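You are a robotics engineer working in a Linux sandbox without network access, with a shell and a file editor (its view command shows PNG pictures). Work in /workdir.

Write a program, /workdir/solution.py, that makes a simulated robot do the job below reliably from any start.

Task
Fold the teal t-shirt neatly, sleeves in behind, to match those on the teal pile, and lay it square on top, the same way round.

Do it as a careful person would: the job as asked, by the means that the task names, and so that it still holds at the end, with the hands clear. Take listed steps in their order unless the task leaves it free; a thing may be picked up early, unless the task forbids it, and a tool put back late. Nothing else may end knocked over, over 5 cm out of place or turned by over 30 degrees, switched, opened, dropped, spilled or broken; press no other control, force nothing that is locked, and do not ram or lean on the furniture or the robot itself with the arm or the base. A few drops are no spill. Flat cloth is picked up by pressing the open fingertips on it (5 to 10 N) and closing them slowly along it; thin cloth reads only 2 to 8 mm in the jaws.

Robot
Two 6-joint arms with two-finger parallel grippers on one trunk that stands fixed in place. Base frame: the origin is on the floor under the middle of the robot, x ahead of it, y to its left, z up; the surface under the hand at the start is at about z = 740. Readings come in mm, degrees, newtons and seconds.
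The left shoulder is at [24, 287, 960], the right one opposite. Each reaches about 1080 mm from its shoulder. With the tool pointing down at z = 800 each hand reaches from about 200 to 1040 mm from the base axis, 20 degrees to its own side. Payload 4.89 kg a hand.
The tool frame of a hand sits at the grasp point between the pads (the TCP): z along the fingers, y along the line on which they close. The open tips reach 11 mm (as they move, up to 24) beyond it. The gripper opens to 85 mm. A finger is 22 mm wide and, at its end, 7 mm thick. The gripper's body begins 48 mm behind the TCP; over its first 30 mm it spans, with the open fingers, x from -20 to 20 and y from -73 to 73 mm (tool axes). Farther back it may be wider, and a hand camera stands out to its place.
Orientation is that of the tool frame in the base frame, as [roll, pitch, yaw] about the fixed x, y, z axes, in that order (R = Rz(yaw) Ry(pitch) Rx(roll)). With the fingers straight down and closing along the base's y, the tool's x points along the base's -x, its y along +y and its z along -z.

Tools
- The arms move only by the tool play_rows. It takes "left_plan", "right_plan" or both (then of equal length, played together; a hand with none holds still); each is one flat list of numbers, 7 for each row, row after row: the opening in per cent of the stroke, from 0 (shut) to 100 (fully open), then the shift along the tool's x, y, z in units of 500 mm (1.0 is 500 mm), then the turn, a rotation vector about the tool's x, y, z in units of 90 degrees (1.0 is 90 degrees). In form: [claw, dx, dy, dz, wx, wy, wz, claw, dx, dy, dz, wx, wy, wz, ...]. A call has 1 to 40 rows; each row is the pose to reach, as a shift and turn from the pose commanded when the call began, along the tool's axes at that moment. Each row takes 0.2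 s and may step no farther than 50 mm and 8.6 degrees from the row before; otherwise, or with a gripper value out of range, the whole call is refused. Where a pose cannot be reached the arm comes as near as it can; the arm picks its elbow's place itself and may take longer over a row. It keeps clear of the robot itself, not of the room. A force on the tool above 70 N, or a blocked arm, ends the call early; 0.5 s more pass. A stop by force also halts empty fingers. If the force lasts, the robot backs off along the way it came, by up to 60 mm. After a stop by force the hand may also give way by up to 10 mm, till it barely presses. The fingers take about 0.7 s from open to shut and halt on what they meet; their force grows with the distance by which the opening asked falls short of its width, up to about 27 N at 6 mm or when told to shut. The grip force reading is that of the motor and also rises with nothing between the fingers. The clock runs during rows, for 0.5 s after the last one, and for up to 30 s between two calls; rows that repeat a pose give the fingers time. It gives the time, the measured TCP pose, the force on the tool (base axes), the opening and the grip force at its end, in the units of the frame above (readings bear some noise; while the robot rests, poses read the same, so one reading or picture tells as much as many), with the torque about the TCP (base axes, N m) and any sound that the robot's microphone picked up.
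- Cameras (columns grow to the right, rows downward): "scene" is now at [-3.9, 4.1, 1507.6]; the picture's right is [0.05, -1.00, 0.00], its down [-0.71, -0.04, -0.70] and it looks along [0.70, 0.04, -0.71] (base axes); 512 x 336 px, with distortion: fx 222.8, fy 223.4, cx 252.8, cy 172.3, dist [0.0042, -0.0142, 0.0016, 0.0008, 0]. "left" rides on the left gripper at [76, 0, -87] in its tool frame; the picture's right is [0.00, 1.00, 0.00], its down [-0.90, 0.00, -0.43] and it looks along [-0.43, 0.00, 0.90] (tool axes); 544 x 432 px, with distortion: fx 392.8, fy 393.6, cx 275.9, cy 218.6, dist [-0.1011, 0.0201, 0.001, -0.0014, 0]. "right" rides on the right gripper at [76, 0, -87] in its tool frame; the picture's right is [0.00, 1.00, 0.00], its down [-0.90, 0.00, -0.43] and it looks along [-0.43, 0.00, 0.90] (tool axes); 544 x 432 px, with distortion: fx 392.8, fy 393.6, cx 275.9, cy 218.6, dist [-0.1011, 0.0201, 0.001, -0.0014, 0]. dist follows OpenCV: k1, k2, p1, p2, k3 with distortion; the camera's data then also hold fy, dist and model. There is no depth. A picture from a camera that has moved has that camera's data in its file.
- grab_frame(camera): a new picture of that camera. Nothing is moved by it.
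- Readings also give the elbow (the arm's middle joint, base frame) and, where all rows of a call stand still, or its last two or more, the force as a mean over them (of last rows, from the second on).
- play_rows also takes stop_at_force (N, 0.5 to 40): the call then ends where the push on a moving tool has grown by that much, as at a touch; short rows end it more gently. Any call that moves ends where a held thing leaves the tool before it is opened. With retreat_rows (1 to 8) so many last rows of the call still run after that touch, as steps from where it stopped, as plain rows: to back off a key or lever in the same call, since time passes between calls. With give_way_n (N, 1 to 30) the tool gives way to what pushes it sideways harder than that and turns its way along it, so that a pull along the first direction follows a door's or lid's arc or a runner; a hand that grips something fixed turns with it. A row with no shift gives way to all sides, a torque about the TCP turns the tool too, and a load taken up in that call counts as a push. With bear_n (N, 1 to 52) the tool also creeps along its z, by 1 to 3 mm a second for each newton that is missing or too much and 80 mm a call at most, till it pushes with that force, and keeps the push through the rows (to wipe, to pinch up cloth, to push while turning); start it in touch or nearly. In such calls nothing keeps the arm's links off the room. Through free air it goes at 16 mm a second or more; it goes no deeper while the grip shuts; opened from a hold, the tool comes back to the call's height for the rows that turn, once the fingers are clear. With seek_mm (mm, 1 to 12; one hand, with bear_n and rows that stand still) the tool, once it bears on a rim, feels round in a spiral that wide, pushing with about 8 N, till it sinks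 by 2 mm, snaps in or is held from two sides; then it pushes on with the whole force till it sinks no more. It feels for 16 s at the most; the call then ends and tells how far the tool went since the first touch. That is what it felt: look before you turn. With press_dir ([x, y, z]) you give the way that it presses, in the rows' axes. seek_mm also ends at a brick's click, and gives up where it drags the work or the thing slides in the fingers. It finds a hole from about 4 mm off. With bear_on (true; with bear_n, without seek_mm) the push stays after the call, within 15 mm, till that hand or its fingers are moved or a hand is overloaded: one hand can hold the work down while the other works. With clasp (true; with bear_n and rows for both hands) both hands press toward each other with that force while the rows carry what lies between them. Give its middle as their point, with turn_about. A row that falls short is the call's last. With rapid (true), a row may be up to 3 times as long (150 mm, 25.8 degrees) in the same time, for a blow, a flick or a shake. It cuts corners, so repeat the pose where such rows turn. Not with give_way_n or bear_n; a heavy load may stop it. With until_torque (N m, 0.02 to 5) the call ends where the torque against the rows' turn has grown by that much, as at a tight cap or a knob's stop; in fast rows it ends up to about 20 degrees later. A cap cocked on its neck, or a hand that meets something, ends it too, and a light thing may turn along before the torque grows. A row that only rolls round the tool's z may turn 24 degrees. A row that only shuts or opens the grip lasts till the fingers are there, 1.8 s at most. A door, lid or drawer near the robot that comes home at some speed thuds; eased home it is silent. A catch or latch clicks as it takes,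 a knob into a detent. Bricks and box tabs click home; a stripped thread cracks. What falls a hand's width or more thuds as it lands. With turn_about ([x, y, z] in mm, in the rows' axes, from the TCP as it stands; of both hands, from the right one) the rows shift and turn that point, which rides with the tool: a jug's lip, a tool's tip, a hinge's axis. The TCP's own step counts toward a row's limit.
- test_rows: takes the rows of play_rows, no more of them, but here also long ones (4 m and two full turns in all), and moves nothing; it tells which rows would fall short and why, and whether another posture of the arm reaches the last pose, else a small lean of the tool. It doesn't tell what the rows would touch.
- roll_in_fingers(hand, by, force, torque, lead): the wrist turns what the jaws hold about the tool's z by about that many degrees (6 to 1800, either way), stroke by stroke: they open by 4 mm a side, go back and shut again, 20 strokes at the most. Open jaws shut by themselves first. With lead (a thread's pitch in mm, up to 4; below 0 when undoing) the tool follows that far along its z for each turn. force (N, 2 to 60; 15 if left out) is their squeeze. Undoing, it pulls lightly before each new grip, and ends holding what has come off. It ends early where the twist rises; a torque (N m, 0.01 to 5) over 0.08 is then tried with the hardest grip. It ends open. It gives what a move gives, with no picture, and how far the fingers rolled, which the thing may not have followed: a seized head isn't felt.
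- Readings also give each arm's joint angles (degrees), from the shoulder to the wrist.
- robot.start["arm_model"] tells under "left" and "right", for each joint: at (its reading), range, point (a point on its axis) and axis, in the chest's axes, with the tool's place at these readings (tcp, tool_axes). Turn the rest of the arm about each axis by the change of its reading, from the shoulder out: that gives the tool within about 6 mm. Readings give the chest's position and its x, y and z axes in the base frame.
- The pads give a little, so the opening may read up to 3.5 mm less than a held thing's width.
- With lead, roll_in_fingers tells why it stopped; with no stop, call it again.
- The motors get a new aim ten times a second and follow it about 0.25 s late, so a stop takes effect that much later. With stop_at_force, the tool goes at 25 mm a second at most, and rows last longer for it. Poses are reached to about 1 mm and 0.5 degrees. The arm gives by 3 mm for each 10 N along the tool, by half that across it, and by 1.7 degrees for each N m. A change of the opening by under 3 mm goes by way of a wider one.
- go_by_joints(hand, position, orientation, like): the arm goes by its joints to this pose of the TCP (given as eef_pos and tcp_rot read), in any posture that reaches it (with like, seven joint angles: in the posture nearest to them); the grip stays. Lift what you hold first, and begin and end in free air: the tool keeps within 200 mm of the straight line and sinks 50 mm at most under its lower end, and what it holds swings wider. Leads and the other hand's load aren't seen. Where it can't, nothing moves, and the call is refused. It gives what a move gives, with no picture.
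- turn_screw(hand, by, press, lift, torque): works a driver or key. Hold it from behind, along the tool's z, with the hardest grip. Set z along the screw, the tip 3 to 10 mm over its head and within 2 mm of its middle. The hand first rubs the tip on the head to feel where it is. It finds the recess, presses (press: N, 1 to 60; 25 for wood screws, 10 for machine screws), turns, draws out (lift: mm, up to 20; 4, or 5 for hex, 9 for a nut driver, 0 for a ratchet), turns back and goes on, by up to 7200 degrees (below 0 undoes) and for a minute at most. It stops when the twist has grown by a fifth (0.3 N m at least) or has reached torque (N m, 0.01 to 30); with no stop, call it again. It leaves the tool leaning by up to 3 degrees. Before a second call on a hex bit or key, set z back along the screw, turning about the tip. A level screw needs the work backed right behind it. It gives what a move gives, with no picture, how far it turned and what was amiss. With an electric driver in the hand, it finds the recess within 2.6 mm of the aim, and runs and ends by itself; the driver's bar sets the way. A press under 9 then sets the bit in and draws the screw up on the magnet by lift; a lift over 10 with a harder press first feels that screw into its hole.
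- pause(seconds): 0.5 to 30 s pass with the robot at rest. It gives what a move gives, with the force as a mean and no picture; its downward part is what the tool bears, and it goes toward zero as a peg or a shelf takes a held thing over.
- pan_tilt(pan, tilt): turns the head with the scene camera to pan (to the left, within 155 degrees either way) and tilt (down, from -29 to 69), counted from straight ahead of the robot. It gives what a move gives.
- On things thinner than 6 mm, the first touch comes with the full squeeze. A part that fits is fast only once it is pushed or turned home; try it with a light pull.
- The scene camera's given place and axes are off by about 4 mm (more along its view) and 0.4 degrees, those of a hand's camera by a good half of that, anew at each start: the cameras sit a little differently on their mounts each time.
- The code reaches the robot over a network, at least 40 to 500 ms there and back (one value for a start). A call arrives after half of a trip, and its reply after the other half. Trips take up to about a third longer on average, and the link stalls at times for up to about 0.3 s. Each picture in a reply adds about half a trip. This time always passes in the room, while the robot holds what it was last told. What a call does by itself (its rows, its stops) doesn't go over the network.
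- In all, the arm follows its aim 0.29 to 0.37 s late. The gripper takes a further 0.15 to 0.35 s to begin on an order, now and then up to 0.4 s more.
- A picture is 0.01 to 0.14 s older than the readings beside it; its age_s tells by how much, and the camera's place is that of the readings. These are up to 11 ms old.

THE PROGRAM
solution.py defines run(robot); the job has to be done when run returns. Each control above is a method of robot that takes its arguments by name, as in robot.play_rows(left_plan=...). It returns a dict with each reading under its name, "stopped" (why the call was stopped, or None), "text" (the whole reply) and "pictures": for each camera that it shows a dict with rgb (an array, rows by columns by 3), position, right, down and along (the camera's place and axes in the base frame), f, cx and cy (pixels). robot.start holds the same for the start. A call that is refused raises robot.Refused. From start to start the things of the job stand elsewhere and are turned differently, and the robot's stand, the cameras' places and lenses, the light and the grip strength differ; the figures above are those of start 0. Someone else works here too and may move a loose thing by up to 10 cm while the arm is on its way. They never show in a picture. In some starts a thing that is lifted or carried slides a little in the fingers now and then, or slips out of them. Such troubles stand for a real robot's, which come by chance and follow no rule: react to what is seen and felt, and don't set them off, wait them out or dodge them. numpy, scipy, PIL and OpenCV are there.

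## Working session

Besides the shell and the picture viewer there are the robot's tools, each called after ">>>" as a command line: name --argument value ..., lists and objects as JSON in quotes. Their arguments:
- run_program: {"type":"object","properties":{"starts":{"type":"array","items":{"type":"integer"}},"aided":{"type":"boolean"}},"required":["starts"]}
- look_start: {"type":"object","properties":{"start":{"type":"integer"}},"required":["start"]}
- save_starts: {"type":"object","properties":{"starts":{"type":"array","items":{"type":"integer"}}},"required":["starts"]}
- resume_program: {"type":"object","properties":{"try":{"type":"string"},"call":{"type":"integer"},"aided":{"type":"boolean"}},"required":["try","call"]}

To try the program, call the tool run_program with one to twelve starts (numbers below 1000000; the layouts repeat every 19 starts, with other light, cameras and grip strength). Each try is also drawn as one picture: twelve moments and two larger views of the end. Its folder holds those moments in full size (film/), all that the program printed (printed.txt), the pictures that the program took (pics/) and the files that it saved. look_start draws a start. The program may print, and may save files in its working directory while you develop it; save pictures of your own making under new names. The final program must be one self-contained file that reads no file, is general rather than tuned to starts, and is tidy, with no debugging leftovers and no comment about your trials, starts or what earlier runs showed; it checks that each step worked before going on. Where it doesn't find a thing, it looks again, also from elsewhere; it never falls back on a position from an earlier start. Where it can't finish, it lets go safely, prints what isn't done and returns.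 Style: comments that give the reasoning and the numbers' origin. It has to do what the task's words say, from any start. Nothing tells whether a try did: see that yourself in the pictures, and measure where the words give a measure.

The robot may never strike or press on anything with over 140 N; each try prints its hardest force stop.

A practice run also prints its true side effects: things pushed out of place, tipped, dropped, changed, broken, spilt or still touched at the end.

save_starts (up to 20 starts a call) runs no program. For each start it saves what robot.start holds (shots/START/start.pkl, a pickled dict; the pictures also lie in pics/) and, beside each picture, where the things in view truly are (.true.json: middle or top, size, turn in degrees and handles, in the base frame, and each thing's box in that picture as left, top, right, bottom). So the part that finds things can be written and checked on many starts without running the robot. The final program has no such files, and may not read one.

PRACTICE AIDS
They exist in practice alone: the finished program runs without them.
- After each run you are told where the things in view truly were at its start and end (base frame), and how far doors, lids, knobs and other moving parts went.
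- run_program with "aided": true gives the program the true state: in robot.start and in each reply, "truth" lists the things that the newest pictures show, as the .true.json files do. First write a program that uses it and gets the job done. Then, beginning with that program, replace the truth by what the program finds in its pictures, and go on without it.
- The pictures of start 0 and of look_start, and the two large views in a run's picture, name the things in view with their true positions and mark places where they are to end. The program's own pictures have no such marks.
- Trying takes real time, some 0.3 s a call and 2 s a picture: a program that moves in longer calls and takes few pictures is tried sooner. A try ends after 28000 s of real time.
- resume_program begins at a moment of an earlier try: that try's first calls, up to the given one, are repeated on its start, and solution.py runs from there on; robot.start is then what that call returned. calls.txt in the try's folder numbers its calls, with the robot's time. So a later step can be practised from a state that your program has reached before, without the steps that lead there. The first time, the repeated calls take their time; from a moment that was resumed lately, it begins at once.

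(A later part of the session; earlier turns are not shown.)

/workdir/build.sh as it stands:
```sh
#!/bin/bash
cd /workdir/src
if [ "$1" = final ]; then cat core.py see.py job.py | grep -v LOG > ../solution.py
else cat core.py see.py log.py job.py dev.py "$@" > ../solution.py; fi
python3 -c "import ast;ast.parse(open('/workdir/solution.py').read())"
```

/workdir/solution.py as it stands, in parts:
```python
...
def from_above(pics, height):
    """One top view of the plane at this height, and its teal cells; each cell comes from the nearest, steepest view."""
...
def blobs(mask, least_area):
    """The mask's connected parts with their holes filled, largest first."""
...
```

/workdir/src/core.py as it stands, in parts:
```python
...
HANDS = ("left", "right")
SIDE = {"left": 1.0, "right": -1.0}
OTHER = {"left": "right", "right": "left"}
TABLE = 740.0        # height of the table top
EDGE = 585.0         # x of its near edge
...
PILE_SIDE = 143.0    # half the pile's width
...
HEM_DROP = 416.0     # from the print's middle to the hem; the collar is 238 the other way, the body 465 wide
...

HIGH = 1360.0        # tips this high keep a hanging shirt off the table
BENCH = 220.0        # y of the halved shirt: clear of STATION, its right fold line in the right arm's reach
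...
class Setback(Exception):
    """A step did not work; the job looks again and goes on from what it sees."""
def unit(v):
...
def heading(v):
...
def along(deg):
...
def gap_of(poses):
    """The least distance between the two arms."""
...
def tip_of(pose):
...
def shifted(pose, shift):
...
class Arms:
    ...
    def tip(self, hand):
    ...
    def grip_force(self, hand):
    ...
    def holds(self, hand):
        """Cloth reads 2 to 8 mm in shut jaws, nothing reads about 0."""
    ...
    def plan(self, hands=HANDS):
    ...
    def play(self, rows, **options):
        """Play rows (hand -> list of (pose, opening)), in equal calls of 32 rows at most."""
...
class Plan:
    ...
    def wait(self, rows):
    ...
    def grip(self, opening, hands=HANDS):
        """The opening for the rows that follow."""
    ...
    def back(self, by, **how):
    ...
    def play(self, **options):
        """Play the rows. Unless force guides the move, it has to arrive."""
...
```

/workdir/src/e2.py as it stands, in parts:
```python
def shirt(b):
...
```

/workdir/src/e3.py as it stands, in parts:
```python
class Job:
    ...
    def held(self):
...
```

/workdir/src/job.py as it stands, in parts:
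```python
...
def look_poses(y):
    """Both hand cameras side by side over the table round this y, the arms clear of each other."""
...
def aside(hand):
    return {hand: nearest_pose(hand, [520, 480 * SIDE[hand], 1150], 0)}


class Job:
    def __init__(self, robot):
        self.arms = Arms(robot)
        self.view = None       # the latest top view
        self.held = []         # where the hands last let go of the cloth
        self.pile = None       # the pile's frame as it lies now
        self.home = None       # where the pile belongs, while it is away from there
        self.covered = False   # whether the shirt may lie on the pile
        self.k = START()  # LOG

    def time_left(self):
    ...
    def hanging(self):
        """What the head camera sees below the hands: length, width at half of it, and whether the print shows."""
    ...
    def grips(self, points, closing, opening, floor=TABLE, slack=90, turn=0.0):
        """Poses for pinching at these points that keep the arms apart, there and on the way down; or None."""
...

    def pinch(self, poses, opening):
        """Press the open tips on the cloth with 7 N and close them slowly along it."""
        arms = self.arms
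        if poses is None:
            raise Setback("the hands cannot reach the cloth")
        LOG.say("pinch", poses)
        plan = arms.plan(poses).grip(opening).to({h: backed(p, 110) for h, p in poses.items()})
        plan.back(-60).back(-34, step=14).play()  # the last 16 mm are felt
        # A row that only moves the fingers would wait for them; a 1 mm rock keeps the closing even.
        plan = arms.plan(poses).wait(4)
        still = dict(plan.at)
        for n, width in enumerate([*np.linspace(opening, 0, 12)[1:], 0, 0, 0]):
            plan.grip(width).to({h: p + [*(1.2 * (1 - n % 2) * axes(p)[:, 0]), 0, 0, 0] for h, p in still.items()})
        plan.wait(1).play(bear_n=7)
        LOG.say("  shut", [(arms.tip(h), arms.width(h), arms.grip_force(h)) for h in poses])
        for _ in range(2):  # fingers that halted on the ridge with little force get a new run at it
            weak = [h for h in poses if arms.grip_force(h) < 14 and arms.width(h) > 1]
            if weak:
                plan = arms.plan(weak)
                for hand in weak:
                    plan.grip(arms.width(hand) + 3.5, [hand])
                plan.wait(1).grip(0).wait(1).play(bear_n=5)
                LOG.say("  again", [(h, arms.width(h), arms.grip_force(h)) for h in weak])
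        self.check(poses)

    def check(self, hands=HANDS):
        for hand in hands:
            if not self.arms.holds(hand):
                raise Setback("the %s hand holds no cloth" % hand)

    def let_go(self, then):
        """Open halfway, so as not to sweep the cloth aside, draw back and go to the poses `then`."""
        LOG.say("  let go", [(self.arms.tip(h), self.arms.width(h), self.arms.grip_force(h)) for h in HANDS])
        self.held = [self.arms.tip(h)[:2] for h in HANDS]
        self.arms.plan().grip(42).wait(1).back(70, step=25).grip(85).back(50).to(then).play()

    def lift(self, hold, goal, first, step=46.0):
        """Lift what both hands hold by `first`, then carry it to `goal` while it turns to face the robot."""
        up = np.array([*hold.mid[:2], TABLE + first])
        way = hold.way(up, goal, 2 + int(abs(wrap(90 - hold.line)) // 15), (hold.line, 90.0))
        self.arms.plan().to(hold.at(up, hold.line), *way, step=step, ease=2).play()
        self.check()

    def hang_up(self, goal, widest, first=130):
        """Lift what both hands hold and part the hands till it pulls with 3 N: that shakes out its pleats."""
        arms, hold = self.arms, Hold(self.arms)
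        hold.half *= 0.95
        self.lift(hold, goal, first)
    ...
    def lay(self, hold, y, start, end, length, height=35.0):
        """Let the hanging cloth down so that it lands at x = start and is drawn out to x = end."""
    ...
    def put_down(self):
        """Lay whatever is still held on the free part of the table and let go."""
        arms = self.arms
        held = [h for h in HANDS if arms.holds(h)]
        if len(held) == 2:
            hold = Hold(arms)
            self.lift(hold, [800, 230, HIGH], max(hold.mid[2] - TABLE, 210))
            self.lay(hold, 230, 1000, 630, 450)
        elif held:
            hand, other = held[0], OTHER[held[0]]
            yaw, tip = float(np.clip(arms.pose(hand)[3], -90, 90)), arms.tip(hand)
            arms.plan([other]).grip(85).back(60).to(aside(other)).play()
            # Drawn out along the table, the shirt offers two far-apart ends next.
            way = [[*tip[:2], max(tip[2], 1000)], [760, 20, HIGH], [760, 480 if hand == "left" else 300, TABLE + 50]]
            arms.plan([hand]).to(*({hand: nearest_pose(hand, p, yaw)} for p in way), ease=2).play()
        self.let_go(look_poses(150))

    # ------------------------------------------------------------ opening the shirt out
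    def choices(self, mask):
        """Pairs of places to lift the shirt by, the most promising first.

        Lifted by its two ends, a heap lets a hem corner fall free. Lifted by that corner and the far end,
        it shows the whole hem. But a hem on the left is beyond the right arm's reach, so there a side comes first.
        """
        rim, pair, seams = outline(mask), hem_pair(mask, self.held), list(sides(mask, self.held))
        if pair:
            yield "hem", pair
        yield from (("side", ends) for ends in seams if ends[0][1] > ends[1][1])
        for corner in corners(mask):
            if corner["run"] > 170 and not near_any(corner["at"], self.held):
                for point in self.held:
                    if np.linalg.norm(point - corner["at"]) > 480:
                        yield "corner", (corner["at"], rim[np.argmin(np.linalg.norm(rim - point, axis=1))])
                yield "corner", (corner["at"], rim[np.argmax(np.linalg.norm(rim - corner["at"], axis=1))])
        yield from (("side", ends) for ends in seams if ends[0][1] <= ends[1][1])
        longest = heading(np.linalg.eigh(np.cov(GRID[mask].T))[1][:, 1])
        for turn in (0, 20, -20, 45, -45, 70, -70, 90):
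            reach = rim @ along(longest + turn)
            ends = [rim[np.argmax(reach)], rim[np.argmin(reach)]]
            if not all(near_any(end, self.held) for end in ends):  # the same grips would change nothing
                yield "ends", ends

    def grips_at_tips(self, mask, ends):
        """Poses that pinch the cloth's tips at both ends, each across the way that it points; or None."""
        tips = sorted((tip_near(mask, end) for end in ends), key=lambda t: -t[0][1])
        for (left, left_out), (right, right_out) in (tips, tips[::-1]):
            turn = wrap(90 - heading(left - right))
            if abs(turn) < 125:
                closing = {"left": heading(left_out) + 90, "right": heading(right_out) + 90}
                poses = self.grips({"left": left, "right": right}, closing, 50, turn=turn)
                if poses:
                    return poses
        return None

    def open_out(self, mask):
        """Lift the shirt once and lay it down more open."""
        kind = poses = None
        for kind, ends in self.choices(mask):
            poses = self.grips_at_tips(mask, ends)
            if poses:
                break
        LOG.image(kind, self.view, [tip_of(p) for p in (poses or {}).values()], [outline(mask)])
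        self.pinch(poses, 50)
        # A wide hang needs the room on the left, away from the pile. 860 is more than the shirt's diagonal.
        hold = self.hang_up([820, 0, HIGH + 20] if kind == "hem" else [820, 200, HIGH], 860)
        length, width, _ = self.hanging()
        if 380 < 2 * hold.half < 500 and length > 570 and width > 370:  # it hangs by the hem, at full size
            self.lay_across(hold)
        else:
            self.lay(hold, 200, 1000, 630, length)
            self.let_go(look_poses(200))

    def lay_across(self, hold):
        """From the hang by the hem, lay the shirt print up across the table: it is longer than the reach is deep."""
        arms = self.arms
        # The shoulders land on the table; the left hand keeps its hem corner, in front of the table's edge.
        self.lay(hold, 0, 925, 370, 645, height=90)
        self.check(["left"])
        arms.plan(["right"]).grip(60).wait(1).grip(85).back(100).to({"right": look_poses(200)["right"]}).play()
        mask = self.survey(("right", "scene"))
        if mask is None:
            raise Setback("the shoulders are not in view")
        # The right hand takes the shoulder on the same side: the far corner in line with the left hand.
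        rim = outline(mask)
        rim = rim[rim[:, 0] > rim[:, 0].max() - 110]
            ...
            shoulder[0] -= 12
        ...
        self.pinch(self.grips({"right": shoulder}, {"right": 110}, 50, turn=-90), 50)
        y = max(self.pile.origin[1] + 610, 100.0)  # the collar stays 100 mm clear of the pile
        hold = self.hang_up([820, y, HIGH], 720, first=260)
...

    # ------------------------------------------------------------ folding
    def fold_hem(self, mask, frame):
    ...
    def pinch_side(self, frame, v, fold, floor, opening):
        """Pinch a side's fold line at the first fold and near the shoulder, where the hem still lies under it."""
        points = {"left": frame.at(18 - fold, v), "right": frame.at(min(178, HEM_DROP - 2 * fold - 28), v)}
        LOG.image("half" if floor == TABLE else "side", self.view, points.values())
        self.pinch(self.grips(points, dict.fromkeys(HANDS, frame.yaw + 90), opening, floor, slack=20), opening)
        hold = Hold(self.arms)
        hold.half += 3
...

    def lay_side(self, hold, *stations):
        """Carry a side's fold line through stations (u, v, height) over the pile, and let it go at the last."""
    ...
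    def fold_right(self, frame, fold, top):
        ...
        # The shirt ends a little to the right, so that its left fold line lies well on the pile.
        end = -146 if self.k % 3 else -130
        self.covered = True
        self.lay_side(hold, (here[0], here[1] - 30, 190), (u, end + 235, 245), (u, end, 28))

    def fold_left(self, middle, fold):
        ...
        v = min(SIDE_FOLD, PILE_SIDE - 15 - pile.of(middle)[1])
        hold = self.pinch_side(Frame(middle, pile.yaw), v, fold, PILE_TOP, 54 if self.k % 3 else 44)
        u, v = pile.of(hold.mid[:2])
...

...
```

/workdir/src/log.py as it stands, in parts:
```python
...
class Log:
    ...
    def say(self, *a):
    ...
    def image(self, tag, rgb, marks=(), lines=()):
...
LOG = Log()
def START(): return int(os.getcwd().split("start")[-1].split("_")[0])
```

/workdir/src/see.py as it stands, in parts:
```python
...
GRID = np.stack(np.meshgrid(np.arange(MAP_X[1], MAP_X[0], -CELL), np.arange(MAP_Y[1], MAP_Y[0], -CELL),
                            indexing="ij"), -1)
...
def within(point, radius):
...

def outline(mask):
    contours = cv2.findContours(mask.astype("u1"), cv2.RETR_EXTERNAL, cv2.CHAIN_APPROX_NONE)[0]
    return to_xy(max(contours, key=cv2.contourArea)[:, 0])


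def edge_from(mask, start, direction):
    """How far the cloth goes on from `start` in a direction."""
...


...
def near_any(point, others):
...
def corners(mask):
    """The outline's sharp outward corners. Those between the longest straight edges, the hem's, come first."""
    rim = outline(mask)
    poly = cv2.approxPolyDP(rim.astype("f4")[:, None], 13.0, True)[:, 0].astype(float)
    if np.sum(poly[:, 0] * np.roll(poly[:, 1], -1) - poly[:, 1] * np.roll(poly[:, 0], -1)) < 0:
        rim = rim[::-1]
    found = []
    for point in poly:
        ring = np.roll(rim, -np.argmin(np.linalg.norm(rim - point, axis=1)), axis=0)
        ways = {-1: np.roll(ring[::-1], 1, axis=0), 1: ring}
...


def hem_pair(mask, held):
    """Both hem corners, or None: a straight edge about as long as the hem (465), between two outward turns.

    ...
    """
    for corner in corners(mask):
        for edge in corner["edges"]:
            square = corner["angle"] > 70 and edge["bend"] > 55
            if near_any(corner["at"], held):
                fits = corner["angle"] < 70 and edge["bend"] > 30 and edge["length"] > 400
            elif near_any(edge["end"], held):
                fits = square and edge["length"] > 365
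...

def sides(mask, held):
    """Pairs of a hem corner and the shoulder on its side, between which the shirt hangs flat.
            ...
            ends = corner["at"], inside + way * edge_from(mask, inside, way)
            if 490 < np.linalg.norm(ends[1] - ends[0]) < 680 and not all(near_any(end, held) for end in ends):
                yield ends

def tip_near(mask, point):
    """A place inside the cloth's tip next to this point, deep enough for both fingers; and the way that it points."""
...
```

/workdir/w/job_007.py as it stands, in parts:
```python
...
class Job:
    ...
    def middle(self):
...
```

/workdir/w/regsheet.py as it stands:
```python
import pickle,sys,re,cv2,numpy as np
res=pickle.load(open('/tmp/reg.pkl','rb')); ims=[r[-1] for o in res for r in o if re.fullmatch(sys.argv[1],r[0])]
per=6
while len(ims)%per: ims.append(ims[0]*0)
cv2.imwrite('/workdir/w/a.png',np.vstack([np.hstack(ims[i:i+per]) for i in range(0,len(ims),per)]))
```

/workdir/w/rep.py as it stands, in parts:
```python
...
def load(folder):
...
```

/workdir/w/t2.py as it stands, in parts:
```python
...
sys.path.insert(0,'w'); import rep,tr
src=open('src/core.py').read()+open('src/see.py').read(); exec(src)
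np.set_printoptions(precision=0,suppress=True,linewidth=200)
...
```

View /workdir/w/a.png

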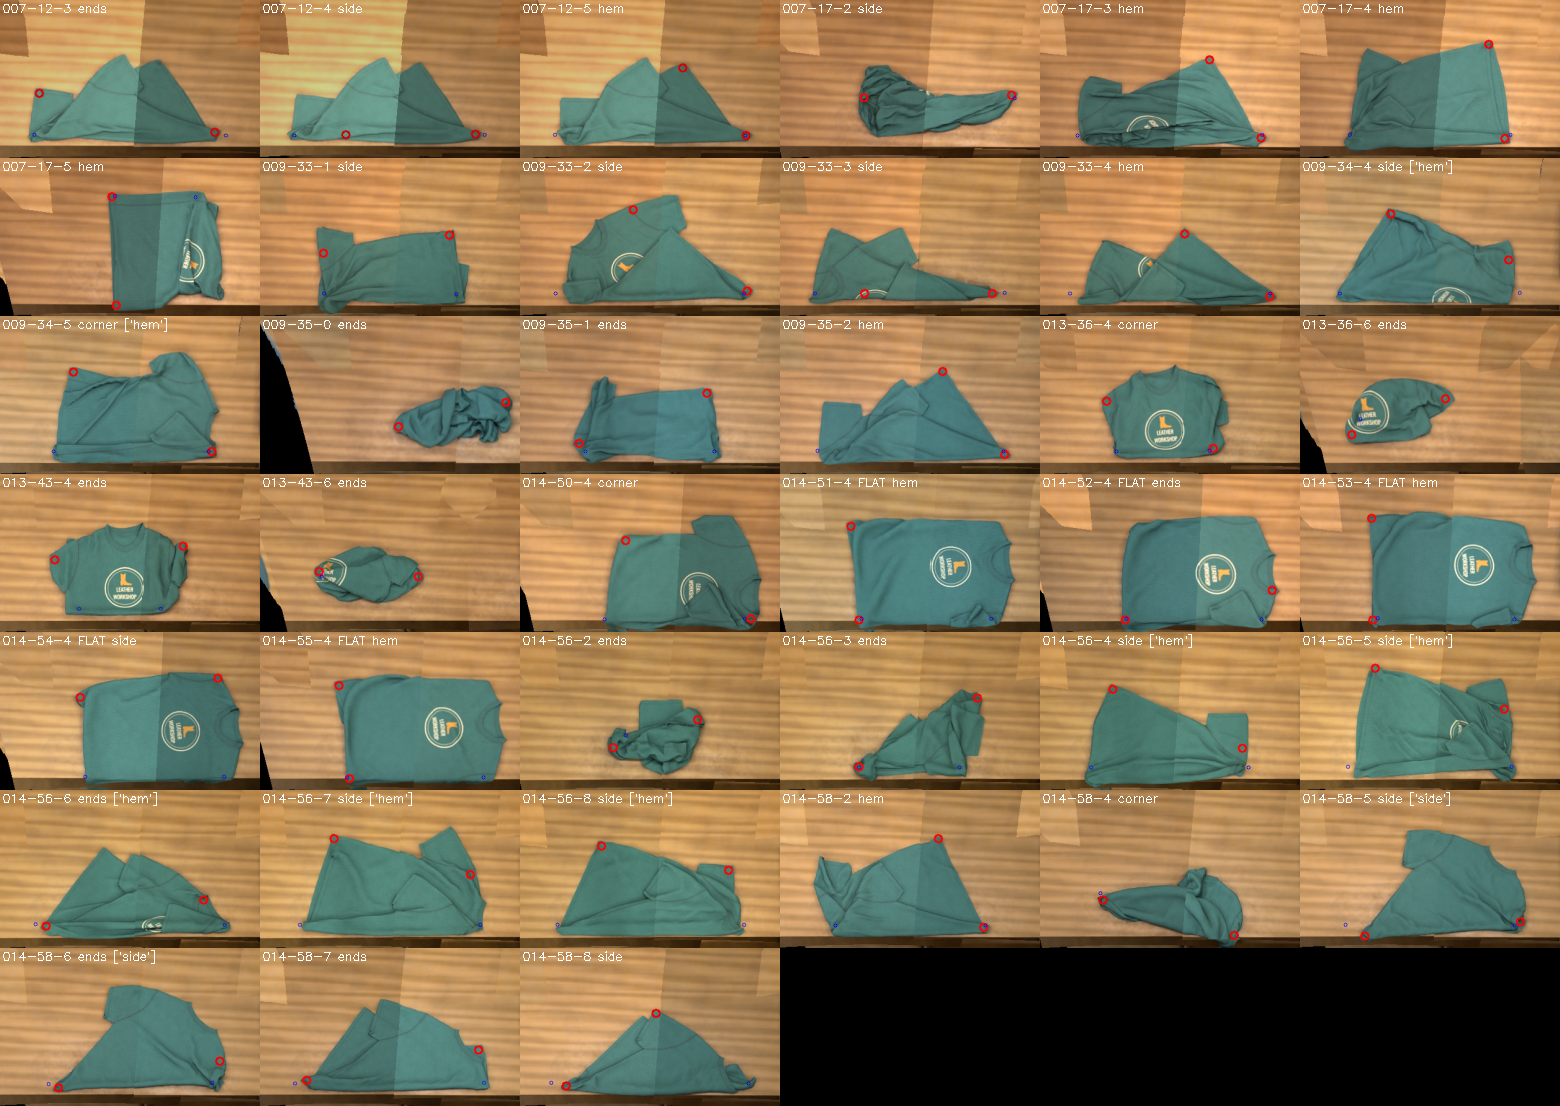

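```bash
cd /workdir; python3 - <<'EOF'
def sub(path, old, new):
    s=open(path).read(); assert s.count(old)==1,(path,old,s.count(old)); open(path,'w').write(s.replace(old,new))
see='src/see.py'; job='src/job.py'; core='src/core.py'
sub(see,'''    for corner in corners(mask):
        for sense, edge in zip((-1, 1), corner["edges"]):
            if edge["length"] < 300 or max(corner["at"][0], edge["end"][0]) < EDGE + 10:
                continue
''','''    for corner in corners(mask):
        for sense, edge in zip((-1, 1), corner["edges"]):
            x = np.array([corner["at"][0], edge["end"][0]])
            if edge["length"] < 300 or x.max() < EDGE + 10 or len(held) == 2 and np.abs(x - held[0][0]).max() < 70:
                continue
''')
sub(see,'''            if 490 < np.linalg.norm(ends[1] - ends[0]) < 680 and not all(near_any(end, held) for end in ends):''',
        '''            if 470 < np.linalg.norm(ends[1] - ends[0]) < 680:''')
sub(job,'''        self.held = []         # where the hands last let go of the cloth
''','''        self.held = []         # where the hands last let go of the cloth
        self.missed = []       # where they have since found no hold
''')
sub(job,'''        self.k = START()  # LOG
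''','')
sub(job,'''    def pinch(self, poses, opening):
        """Press the open tips on the cloth with 7 N and close them slowly along it."""
        arms = self.arms
        if poses is None:
            raise Setback("the hands cannot reach the cloth")
''','''    def close_on(self, poses, opening):
        """Press the open tips on the cloth with 7 N and close them slowly along it."""
        arms = self.arms
''')
sub(job,'''                LOG.say("  again", [(h, arms.width(h), arms.grip_force(h)) for h in weak])
        self.check(poses)
''','''                LOG.say("  again", [(h, arms.width(h), arms.grip_force(h)) for h in weak])

    def pinch(self, poses, opening, double=()):
        """Take hold of the cloth; the hands in `double` should get both halves of the halved shirt.

        A hand that reads too little tries once more, 30 mm nearer to the other hand.
        """
        arms = self.arms
        if poses is None:
            raise Setback("the hands cannot reach the cloth")
        self.close_on(poses, opening)
        for hand, pose in poses.items():
            other = arms.pose(OTHER[hand])
            pose = shifted(pose, 30 * unit((tip_of(other) - tip_of(pose))[:2]))
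            if arms.width(hand) < (TWO_HALVES if hand in double else FIRM):
                LOG.say("  thin", hand, round(gap_of({hand: pose, OTHER[hand]: other})))
                if gap_of({hand: pose, OTHER[hand]: other}) > 12:
                    arms.plan([hand]).grip(opening).wait(1).back(50, step=25).play()
                    self.close_on({hand: pose}, opening)
        empty = [h for h in poses if arms.width(h) < FIRM]
        if empty:  # lifted by one hand, the shirt would fall into a heap
            self.missed += [tip_of(poses[h])[:2] for h in empty]
            arms.plan(poses).grip(opening).wait(1).back(70, step=25).play()
            raise Setback("the %s hand gets no hold of the cloth" % empty[0])
''')
sub(job,'''        self.held = [self.arms.tip(h)[:2] for h in HANDS]
''','''        held = [self.arms.tip(h)[:2] for h in HANDS if self.arms.holds(h)]
        if held:
            self.held, self.missed = held, []
''')
sub(core,'''HIGH = 1360.0 ''','''FIRM = 1.3           # shut jaws that read less hold only an edge, which slips out
TWO_HALVES = 4.35    # they read up to about 4 on one half of the shirt, and 4.5 to 9 on both

HIGH = 1360.0 ''')
sub(job,'''            way = [[*tip[:2], max(tip[2], 1000)], [760, 20, HIGH], [760, 480 if hand == "left" else 300, TABLE + 50]]
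''','''            y = max(self.pile.origin[1] + PILE_SIDE + 130, -200.0)
            start, end = ([760, y], [760, y + 600]) if hand == "left" else ([660, 330], [800, y])
            way = [[*tip[:2], max(tip[2], 1000)], [*start, HIGH], [*end, TABLE + 50]]
''')
sub(job,'''[520, 480 * SIDE[hand], 1150]''','''[480, 680 * SIDE[hand] if hand == "left" else -480, 1150]''')
s=open(job).read()
a=s.index('    def choices(self, mask):'); b=s.index('    def grips_at_tips')
s=s[:a]+'''    def choices(self, mask):
        """Kinds and pairs of places to lift the shirt by, the most promising first; a hem corner leads its pair.

        Lifted by its two ends, a heap lets a hem corner fall free. Lifted by that corner and the far end, or
        the shoulder on its side, it shows the whole hem.
        """
        rim, pair = outline(mask), hem_pair(mask, self.held)
        if pair:
            yield "hem", pair
        found = [c["at"] for c in corners(mask) if c["run"] > 170]  # a sleeve's edges are shorter
        for corner in found:
            if not near_any(corner, self.held):
                for point in self.held:
                    if np.linalg.norm(point - corner) > 480:
                        yield "corner", (corner, rim[np.argmin(np.linalg.norm(rim - point, axis=1))])
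                yield "corner", (corner, rim[np.argmax(np.linalg.norm(rim - corner, axis=1))])
        yield from (("side", ends) for ends in sides(mask, self.held))
        for corner in found:  # held already, but laid the wrong way for the reach (see open_out)
            far = rim[np.argmax(np.linalg.norm(rim - corner, axis=1))]
            if near_any(corner, self.held) and (corner[1] > far[1]) == (corner[0] < 800):
                yield "corner", (corner, far)
        longest = heading(np.linalg.eigh(np.cov(GRID[mask].T))[1][:, 1])
        for turn in (0, 20, -20, 45, -45, 70, -70, 90):
            reach = rim @ along(longest + turn)
            ends = [rim[np.argmax(reach)], rim[np.argmin(reach)]]
            if not all(near_any(end, self.held) for end in ends):  # the same grips would change nothing
                yield "ends", ends

'''+s[b:]
a=s.index('    def open_out(self, mask):'); b=s.index('    def lay_across')
s=s[:a]+'''    def open_out(self, mask):
        """Lift the shirt once and lay it down more open."""
        for kind, ends in self.choices(mask):
            poses = None if any(near_any(end, self.missed) for end in ends) else self.grips_at_tips(mask, ends)
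            if poses:
                break
        else:
            self.held, self.missed = [], []
            raise Setback("the hands cannot reach the cloth")
        LOG.image(kind, self.view, [tip_of(p) for p in poses.values()], [outline(mask)])
        self.pinch(poses, 50)
        corner_left = kind != "ends" and near_any(self.arms.tip("left")[:2], ends[:1])
        # A wide hang needs the room on the left, away from the pile. 860 is more than the shirt's diagonal.
        hold = self.hang_up([820, 0, HIGH + 20] if kind == "hem" else [820, 200, HIGH], 860)
        length, width, print_faces_robot = self.hanging()
        LOG.say("  kind", kind, "corner left" if corner_left else "")
        if 380 < 2 * hold.half < 500 and length > 570 and width > 370:  # it hangs by the hem, at full size
            self.lay_across(hold)
        elif corner_left and 500 < 2 * hold.half < 640 and length > 480 and width > 500:  # by one whole side
            self.lay_flat(hold, print_faces_robot)
        else:
            # The next grips are the held corner and a place near the middle. Both are in reach
            # with the corner at the near right or at the far left.
            self.lay(hold, 200, *((600, 980) if corner_left else (1000, 630)), length)
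            self.let_go(look_poses(200))

'''+s[b:]
old=s[s.index('        y = max(self.pile.origin[1] + 610, 100.0)'):s.index('    # ------------------------------------------------------------ folding')]
s=s.replace(old,'''        hold = self.hang_up([820, 120, HIGH], 720, first=260)
        self.lay_flat(hold, self.hanging()[2])

    def lay_flat(self, hold, print_faces_robot):
        """From the hang by one side, lay the shirt print up: the face that trails comes to lie on top."""
        y = max(self.pile.origin[1] + 610, 100.0)  # the collar stays 100 mm clear of the pile
        self.lay(hold, y, *((570, 1020) if print_faces_robot else (1065, 590)), 450)
        self.let_go(look_poses(y))

''')
open(job,'w').write(s)
sub(job,'''        self.pinch(self.grips(points, dict.fromkeys(HANDS, frame.yaw + 90), opening, floor, slack=20), opening)
''','''        poses = self.grips(points, dict.fromkeys(HANDS, frame.yaw + 90), opening, floor, slack=20)
        self.pinch(poses, opening, double=["right"])
''')
sub(job,'min(178, HEM_DROP - 2 * fold - 28)','min(172, HEM_DROP - 2 * fold - 34)')
sub(job,'''        end = -146 if self.k % 3 else -130
        self.covered = True
        self.lay_side(hold, (here[0], here[1] - 30, 190), (u, end + 235, 245), (u, end, 28))''','''        self.covered = True
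        self.lay_side(hold, (here[0], here[1] - 30, 190), (u, 89, 245), (u, -146, 28))''')
sub(job,'54 if self.k % 3 else 44','54')
EOF
./build.sh; python3 w/regress2.py 007 009 013 014 | sed 's/np.float64//g' | grep -v "ends |  corner |  hem | FLAT";  python3 w/regsheet.py '014-5[68]-[2-9]|014-50-[34]|009-33-[1-4]|009-34-[45]|007-17-[2-5]|007-12-[3-5]|009-35-.|013-(36|43)-[456]'
```

```text
007-12  ends |  corner |  hem |  corner |  ends |  hem |  hem
007-13  ends |  corner |  hem |  hem |  hem |  hem
007-17  ends |  corner |  side | [(0.43)] hem |  hem | [(0.56)] hem
007-18  ends |  corner |  hem |  hem |  hem |  hem
007-19  ends |  corner |  hem |  hem |  hem |  hem
007-20  ends |  corner |  hem |  hem |  hem |  hem
007-21  ends |  corner |  hem |  hem |  hem |  hem
007-22  ends |  corner |  hem |  hem |  hem |  hem |  hem
007-23  ends |  corner |  hem |  hem |  hem |  hem |  ends
009-26  ends
009-28  ends
009-32  ends
009-33  ends |  side | [(0.46)] side | [(0.24)] corner |  hem | FLAT[(1.0)] hem | [(1.0)] corner['corner']
009-35  ends |  side |  hem
014-50  ends |  corner |  hem | [(0.58)] corner | [(0.69)] corner
014-56  ends |  corner |  ends |  ends |  corner['hem'] |  corner['hem'] |  ends['hem'] |  corner['hem'] |  corner['hem']
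014-58  ends |  corner |  hem |  corner |  corner |  corner['side'] |  ends |  side
```

View /workdir/w/a.png

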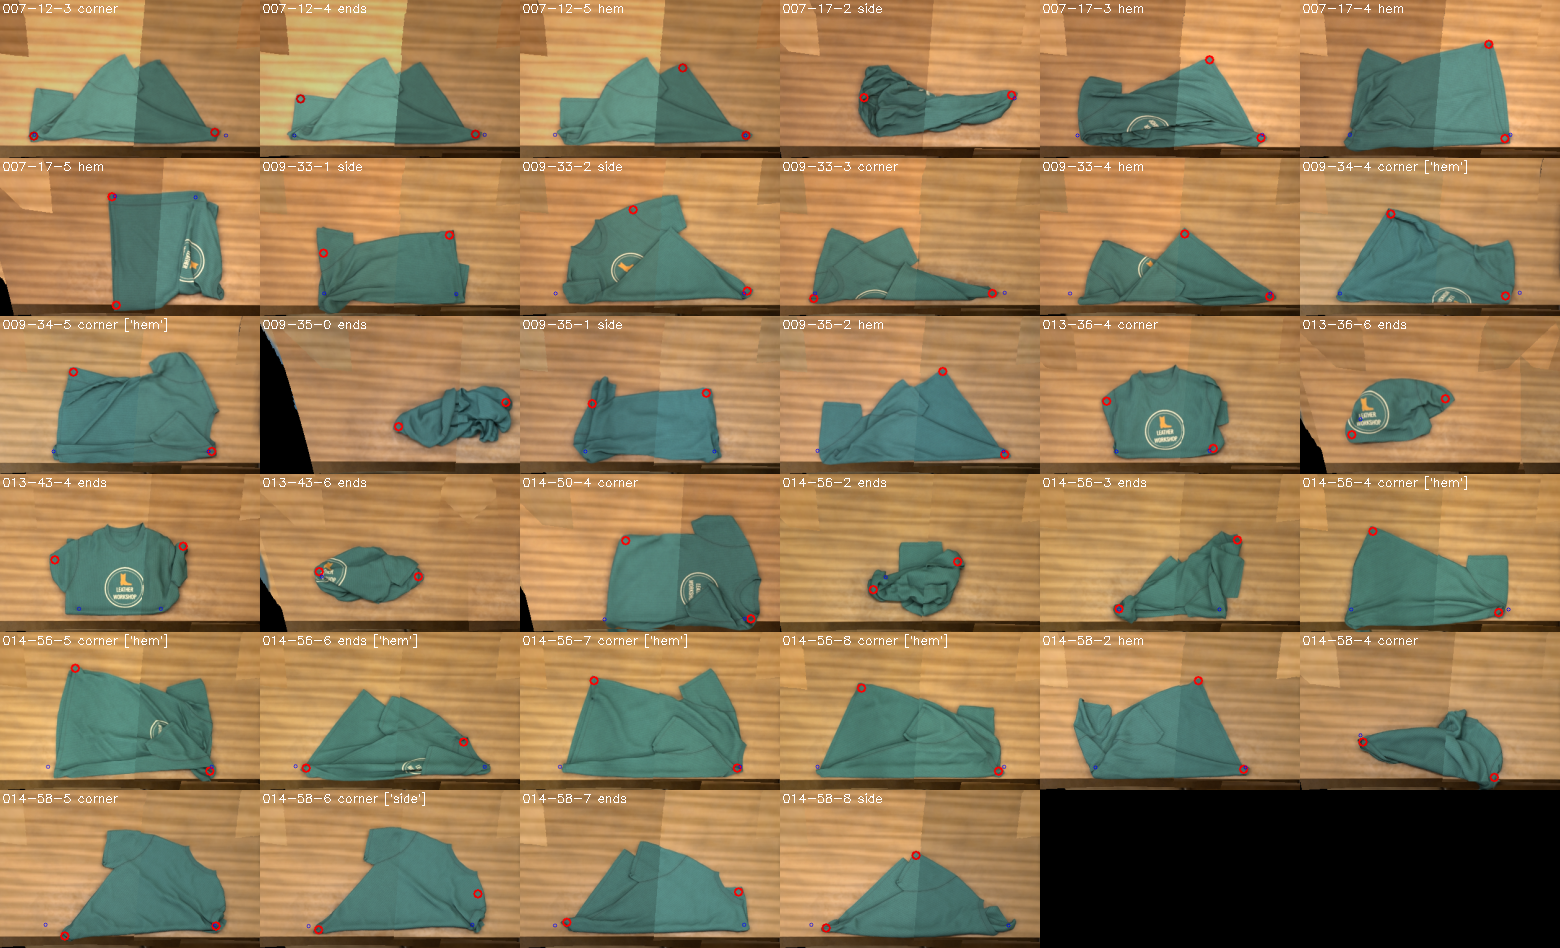

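```bash
cd /workdir; cat > w/cdbg.py <<'EOF'
import sys,os,re,glob,pickle,numpy as np
os.makedirs('/tmp/reg_start0',exist_ok=True); os.chdir('/tmp/reg_start0')
exec(open('/workdir/solution.py').read())
for name in sys.argv[1:]:
    r,k,i=name.split('-'); d=f'/workdir/runs/{r}_start{k}'
    f=sorted(glob.glob(d+'/d*_look.pkl'))[int(i)]; n=int(os.path.basename(f)[1:4]); pics,t=pickle.load(open(f,'rb'))
    log=open(d+'/log.txt').read().split('\n'); lg=[l for l in log if 'let go' in l and int(l[1:].split()[0])<n]
    held=[np.array([float(a),float(b)]) for a,b in re.findall(r'array\(\[\s*([-\d.]+)\s*,\s*([-\d.]+)\s*,',lg[-1])]
    view,cloth=from_above(pics,TABLE+8); cloth&=(GRID[...,0]>570)&(GRID[...,1]>-310); mask=blobs(cloth,25000)[0]
    print(name,'held',held,'hem',hem_pair(mask,held),'sides',[np.round(s).tolist() for s in sides(mask,held)])
    for c in corners(mask): print('   ',c['at'],round(c['angle']),[(round(e['length']),e['end'].tolist(),round(e['bend'])) for e in c['edges']])
EOF
python3 w/cdbg.py 007-12-3 007-12-4 014-56-6 014-58-5 014-58-7 014-58-8 009-33-3 014-50-4
```

```text
007-12-3 held [array([631.9, 585.4]), array([ 629.4, -185. ])] hem None sides []
    [607.5 600. ] 86 [(212, [817.5, 567.5], 90), (763, [645.0, -162.5], 142)]
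    [805. 585.] 101 [(154, [782.5, 432.5], -54), (198, [607.5, 597.5], 96)]
    [817.5 565. ] 102 [(136, [785.0, 432.5], -59), (212, [607.5, 595.0], 101)]
    [932.5  82.5] 108 [(361, [650.0, -142.5], 84), (115, [910.0, 195.0], -23)]
    [ 667.5 -100. ] 112 [(67, [637.5, -160.0], 135), (332, [930.0, 102.5], 63)]
    [ 642.5 -162.5] 56 [(56, [610.0, -117.5], 32), (94, [695.0, -85.0], -24)]
    [ 610.  -142.5] 57 [(750, [635.0, 607.5], 95), (41, [650.0, -150.0], 60)]
007-12-4 held [array([627.8, 586.2]), array([ 632.3, -181.2])] hem None sides []
    [795.  572.5] 93 [(160, [787.5, 412.5], -52), (180, [617.5, 602.5], 95)]
    [922.5  77.5] 96 [(346, [650.0, -135.0], 70), (117, [882.5, 187.5], -49)]
    [ 635. -165.] 48 [(371, [602.5, 205.0], 9), (105, [692.5, -77.5], -25)]
    [940.  222.5] 105 [(81, [882.5, 165.0], -61), (199, [825.0, 385.0], -9)]
    [640.  612.5] 90 [(161, [795.0, 570.0], 82), (49, [615.0, 570.0], 29)]
    [612.5 590. ] 92 [(4, [615.0, 592.5], 47), (756, [640.0, -165.0], 146)]
    [ 615.  -152.5] 51 [(765, [637.5, 612.5], 103), (4, [617.5, -155.0], 95)]
014-56-6 held [array([632.7, 580.1]), array([ 630.9, -181.3])] hem (array([942.5, 305. ]), array([615., 555.])) sides []
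    [ 615. -200.] 60 [(750, [612.5, 550.0], 120), (245, [800.0, -40.0], 15)]
    [942.5 305. ] 93 [(110, [887.5, 210.0], -37), (412, [615.0, 555.0], 108)]
    [625. 560.] 73 [(407, [930.0, 290.0], 66), (72, [590.0, 497.5], 22)]
    [590. 525.] 92 [(55, [637.5, 552.5], 70), (726, [630.0, -200.0], 127)]
014-58-5 held [array([631.4, 540.6]), array([ 629.2, -141.4])] hem None sides [[[575.0, 482.0], [999.0, 139.0]], [[610.0, 472.0], [996.0, 124.0]]]
    [575.  482.5] 50 [(354, [860.0, 272.5], -58), (668, [637.5, -182.5], 86)]
    [1010.  290.] 102 [(277, [960.0, 17.5], 28), (145, [865.0, 297.5], -14)]
    [ 642.5 -185. ] 116 [(81, [602.5, -115.0], 35), (212, [850.0, -140.0], 43)]
    [ 600.  -142.5] 105 [(625, [577.5, 482.5], 129), (65, [652.5, -180.0], 37)]
    [610.  472.5] 67 [(320, [857.5, 270.0], -64), (38, [572.5, 467.5], 90)]
014-58-7 held [array([630. , 584.2]), array([ 630.8, -179.8])] hem None sides []
    [ 615.  -197.5] 86 [(755, [640.0, 557.5], 140), (172, [782.5, -157.5], 49)]
    [ 782.5 -167.5] 113 [(174, [610.0, -187.5], 97), (79, [795.0, -90.0], -38)]
    [645.  557.5] 61 [(92, [697.5, 482.5], -18), (78, [605.0, 490.0], 28)]
    [667.5 500. ] 108 [(335, [930.0, 292.5], 21), (65, [637.5, 557.5], 134)]
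    [610.  527.5] 66 [(44, [647.5, 550.0], 81), (725, [622.5, -197.5], 96)]
014-58-8 held [array([632.1, 598.1]), array([ 628.6, -197.3])] hem None sides [[[610.0, 558.0], [908.0, 141.0]]]
    [610.  557.5] 41 [(504, [922.5, 162.5], 70), (778, [630.0, -220.0], 135)]
    [ 652.5 -222.5] 71 [(54, [610.0, -190.0], 44), (43, [660.0, -180.0], -14)]
    [ 615. -210.] 72 [(768, [610.0, 557.5], 144), (33, [647.5, -212.5], 57)]
    [ 642.5 -192.5] 93 [(2, [642.5, -195.0], 117), (87, [707.5, -135.0], 16)]
009-33-3 held [array([629.6, 583.2]), array([ 631.8, -181.7])] hem None sides []
    [ 635.  -152.5] 32 [(553, [610.0, 400.0], 17), (365, [740.0, 197.5], -69)]
    [600.  607.5] 77 [(305, [890.0, 512.5], 96), (207, [630.0, 402.5], -46)]
    [890.  517.5] 92 [(168, [840.0, 357.5], -43), (306, [592.5, 587.5], 109)]
    [890. 235.] 98 [(149, [750.0, 185.0], -37), (174, [842.5, 402.5], -39)]
    [ 617.5 -140. ] 37 [(540, [615.0, 400.0], -11), (4, [620.0, -142.5], 105)]
014-50-4 held [array([588.6, 384.3]), array([ 590.9, -182.4])] hem None sides []
    [572.5 380. ] 85 [(360, [925.0, 305.0], 77), (611, [600.0, -230.0], 86)]
    [922.5 312.5] 115 [(293, [940.0, 20.0], -53), (356, [572.5, 380.0], 101)]
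    [ 572.5 -220. ] 101 [(601, [600.0, 380.0], 93), (245, [817.5, -222.5], 22)]
    [1007.5  -17.5] 116 [(121, [990.0, -137.5], 52), (62, [967.5, 30.0], -11)]
```

```bash
cd /workdir; python3 - <<'EOF'
def sub(path, old, new):
    s=open(path).read(); assert s.count(old)==1,(path,old,s.count(old)); open(path,'w').write(s.replace(old,new))
see='src/see.py'; job='src/job.py'; core='src/core.py'
s=open(see).read()
a=s.index('def sides(mask, held):'); b=s.index('def tip_near')
s=s[:a]+'''def seams(mask, held):
    """The two ends of each long straight edge, longest first: hung from its hem or a side seam, the shirt falls flat.

    Each edge is followed on through the cloth, since a side seam's line crosses the sleeve to end at the shoulder,
    about 580 from the hem. The fold between the last grips and the table's edge are no seams.
    """
    poly = polygon(outline(mask))
    for a, b in sorted(zip(poly, np.roll(poly, -1, axis=0)), key=lambda e: -np.linalg.norm(e[1] - e[0])):
        x, way = np.array([a[0], b[0]]), unit(b - a)
        if x.max() < EDGE + 10 or len(held) == 2 and np.abs(x - held[0][0]).max() < 70:
            continue
        inside = (a + b) / 2 + 24 * np.array([-way[1], way[0]])
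        ends = [inside + s * way * edge_from(mask, inside, s * way) for s in (-1, 1)]
        if np.linalg.norm(b - a) > 250 and 370 < np.linalg.norm(ends[1] - ends[0]) < 680:
            yield ends


'''+s[b:]
s=s.replace('''    rim = outline(mask)
    poly = cv2.approxPolyDP(rim.astype("f4")[:, None], 13.0, True)[:, 0].astype(float)
    if np.sum(poly[:, 0] * np.roll(poly[:, 1], -1) - poly[:, 1] * np.roll(poly[:, 0], -1)) < 0:
        rim = rim[::-1]
    found = []
    for point in poly:
''','''    rim, found = outline(mask), []
    for point in polygon(rim):
''')
s=s.replace('''def outline(mask):
''','''def outline(mask):
    """The points of the mask's rim, in order, with the cloth on their left."""
''')
s=s.replace('''def edge_from(mask, start''','''def polygon(rim):
    """The rim with wiggles under 13 mm left out."""
    return cv2.approxPolyDP(rim.astype("f4")[:, None], 13.0, True)[:, 0].astype(float)


def edge_from(mask, start''')
open(see,'w').write(s)
s=open(job).read()
a=s.index('        found = [c["at"] for c in corners(mask)'); b=s.index('        longest = heading(')
s=s[:a]+'''        for corner in corners(mask):
            if corner["run"] > 170 and not near_any(corner["at"], self.held):  # a sleeve's edges are shorter
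                for point in self.held:
                    if np.linalg.norm(point - corner["at"]) > 480:
                        yield "corner", (corner["at"], rim[np.argmin(np.linalg.norm(rim - point, axis=1))])
                yield "corner", (corner["at"], rim[np.argmax(np.linalg.norm(rim - corner["at"], axis=1))])
        yield from (("seam", ends) for ends in seams(mask, self.held))
'''+s[b:]
open(job,'w').write(s)
EOF
./build.sh; python3 - <<'EOF'
import os,numpy as np
os.makedirs('/tmp/reg_start0',exist_ok=True); os.chdir('/tmp/reg_start0')
exec(open('/workdir/solution.py').read())
m=within(np.array([800,0.]),100); p=polygon(outline(m)); print('area sign',np.sum(p[:,0]*np.roll(p[:,1],-1)-p[:,1]*np.roll(p[:,0],-1)))
job=Job.__new__(Job)
class A: pose=lambda s,h: look_poses(200)[h]
job.arms=A()
def rect(x0,x1,y0,y1): return (GRID[...,0]>x0)&(GRID[...,0]<x1)&(GRID[...,1]>y0)&(GRID[...,1]<y1)
for y in (-200,-170,-120,-80):
  for x1 in (1000,1040):
    m=rect(590,x1,y,y+600); p=job.grips_at_tips(m,[np.array([590.,y]),np.array([x1,y*1.])]); print(y,x1,p and {h:v.round().tolist() for h,v in p.items()})
for y in (380,420,460,500):
  for x1 in (1000,1040):
    m=rect(590,x1,y-600,y); p=job.grips_at_tips(m,[np.array([590.,y]),np.array([x1,y*1.])]); print(y,x1,p and {h:v.round().tolist() for h,v in p.items()})
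EOF
```

```text
area sign 56225.0
-200 1000 {'left': [608.0, -182.0, 760.0, 45.0, -0.0, -0.0], 'right': [985.0, -184.0, 763.0, 145.0, 16.0, -11.0]}
-200 1040 {'left': [606.0, -184.0, 761.0, 45.0, -3.0, -3.0], 'right': [1021.0, -182.0, 763.0, 155.0, 29.0, -14.0]}
-170 1000 {'left': [608.0, -152.0, 760.0, 45.0, -0.0, -0.0], 'right': [984.0, -153.0, 763.0, 145.0, 20.0, -14.0]}
-170 1040 {'left': [608.0, -152.0, 760.0, 45.0, -0.0, -0.0], 'right': [1021.0, -152.0, 763.0, 165.0, 31.0, -8.0]}
-120 1000 {'left': [608.0, -102.0, 760.0, 45.0, 0.0, 0.0], 'right': [982.0, -102.0, 763.0, 155.0, 25.0, -12.0]}
-120 1040 {'left': [609.0, -101.0, 761.0, 45.0, 3.0, 3.0], 'right': [1018.0, -101.0, 763.0, 165.0, 39.0, -10.0]}
-80 1000 {'left': [609.0, -61.0, 761.0, 45.0, 3.0, 3.0], 'right': [979.0, -61.0, 763.0, 155.0, 33.0, -15.0]}
-80 1040 {'left': [609.0, -61.0, 761.0, 45.0, 3.0, 3.0], 'right': [1018.0, -63.0, 763.0, 5.0, 40.0, 3.0]}
380 1000 {'left': [985.0, 365.0, 761.0, -135.0, 6.0, 6.0], 'right': [608.0, 362.0, 763.0, -65.0, -12.0, 25.0]}
380 1040 {'left': [1023.0, 363.0, 763.0, -135.0, 17.0, 17.0], 'right': [608.0, 362.0, 763.0, -65.0, -12.0, 25.0]}
420 1000 {'left': [985.0, 405.0, 761.0, -135.0, 6.0, 6.0], 'right': [612.0, 394.0, 761.0, -65.0, -22.0, 47.0]}
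420 1040 {'left': [1023.0, 403.0, 763.0, -135.0, 17.0, 17.0], 'right': [612.0, 394.0, 761.0, -65.0, -22.0, 47.0]}
460 1000 {'left': [985.0, 445.0, 761.0, -135.0, 6.0, 6.0], 'right': [608.0, 436.0, 762.0, -85.0, -4.0, 44.0]}
460 1040 {'left': [1023.0, 443.0, 763.0, -135.0, 17.0, 17.0], 'right': [608.0, 436.0, 762.0, -85.0, -4.0, 44.0]}
500 1000 None
500 1040 None
```

```bash
cd /workdir; python3 - <<'EOF'
def sub(path, old, new):
    s=open(path).read(); assert s.count(old)==1,(path,old,s.count(old)); open(path,'w').write(s.replace(old,new))
job='src/job.py'
sub(job,'''        corner_left = kind != "ends" and near_any(self.arms.tip("left")[:2], ends[:1])
''','''        # Drawn out away from the robot, the loose part lies where both hands reach it. Drawn toward it, none
        # can drop over the table's edge: better for a heap, and good enough with the corner in the right hand.
        toward = not self.held or kind == "corner" and near_any(self.arms.tip("right")[:2], ends[:1])
''')
sub(job,'''        LOG.say("  kind", kind, "corner left" if corner_left else "")
''','''        LOG.say("  kind", kind, "toward" if toward else "away")
''')
sub(job,'''        elif corner_left and 500 <''','''        elif 500 <''')
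sub(job,'''            # The next grips are the held corner and a place near the middle. Both are in reach
            # with the corner at the near right or at the far left.
            self.lay(hold, 200, *((600, 980) if corner_left else (1000, 630)), length)''','''            self.lay(hold, 200, *((1000, 630) if toward else (620, 990)), length)''')
sub(job,'''        """Kinds and pairs of places to lift the shirt by, the most promising first; a hem corner leads its pair.

        Lifted by its two ends, a heap lets a hem corner fall free. Lifted by that corner and the far end, or
        the shoulder on its side, it shows the whole hem.
''','''        """Kinds and pairs of places to lift the shirt by, the most promising first.

        Lifted by its two ends, a heap lets a hem corner fall free. Lifted by that corner and the far end,
        or by a side seam, it shows the whole hem.
''')
EOF
./build.sh; python3 w/regress2.py 007 009 013 014 | sed 's/np.float64//g' | grep -v "ends |  corner |  hem | FLAT";  python3 w/regsheet.py '014-5[68]-[2-9]|014-50-[34]|009-33-[1-4]|009-34-[45]|007-17-[2-5]|007-12-[3-5]|009-35-.|013-(36|43)-[456]|014-5[2479]-[45]'
```

```text
007-12  ends |  corner |  hem |  seam |  seam |  hem |  hem
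007-13  ends |  corner |  hem |  hem |  hem |  hem
007-17  ends |  corner |  seam | [(0.43)] hem |  hem | [(0.56)] hem
007-18  ends |  corner |  hem |  hem |  hem |  hem
007-19  ends |  corner |  hem |  hem |  hem |  hem
007-20  ends |  corner |  hem |  hem |  hem |  hem
007-21  ends |  corner |  hem |  hem |  hem |  hem
007-22  ends |  corner |  hem |  hem |  hem |  hem |  hem
007-23  ends |  corner |  hem |  hem |  hem |  hem |  seam
009-26  ends
009-28  ends
009-32  ends
009-33  ends |  seam | [(0.46)] seam | [(0.24)] ends |  hem | FLAT[(1.0)] hem | [(1.0)] corner['corner']
009-35  ends |  seam |  hem
014-50  ends |  corner |  hem | [(0.58)] corner | [(0.69)] corner
014-56  ends |  corner |  ends |  ends |  corner['hem'] |  corner['hem'] |  ends['hem', 'seam'] |  corner['hem'] |  corner['hem']
014-58  ends |  corner |  hem |  corner |  corner |  ends['seam'] |  ends['seam'] |  seam
```

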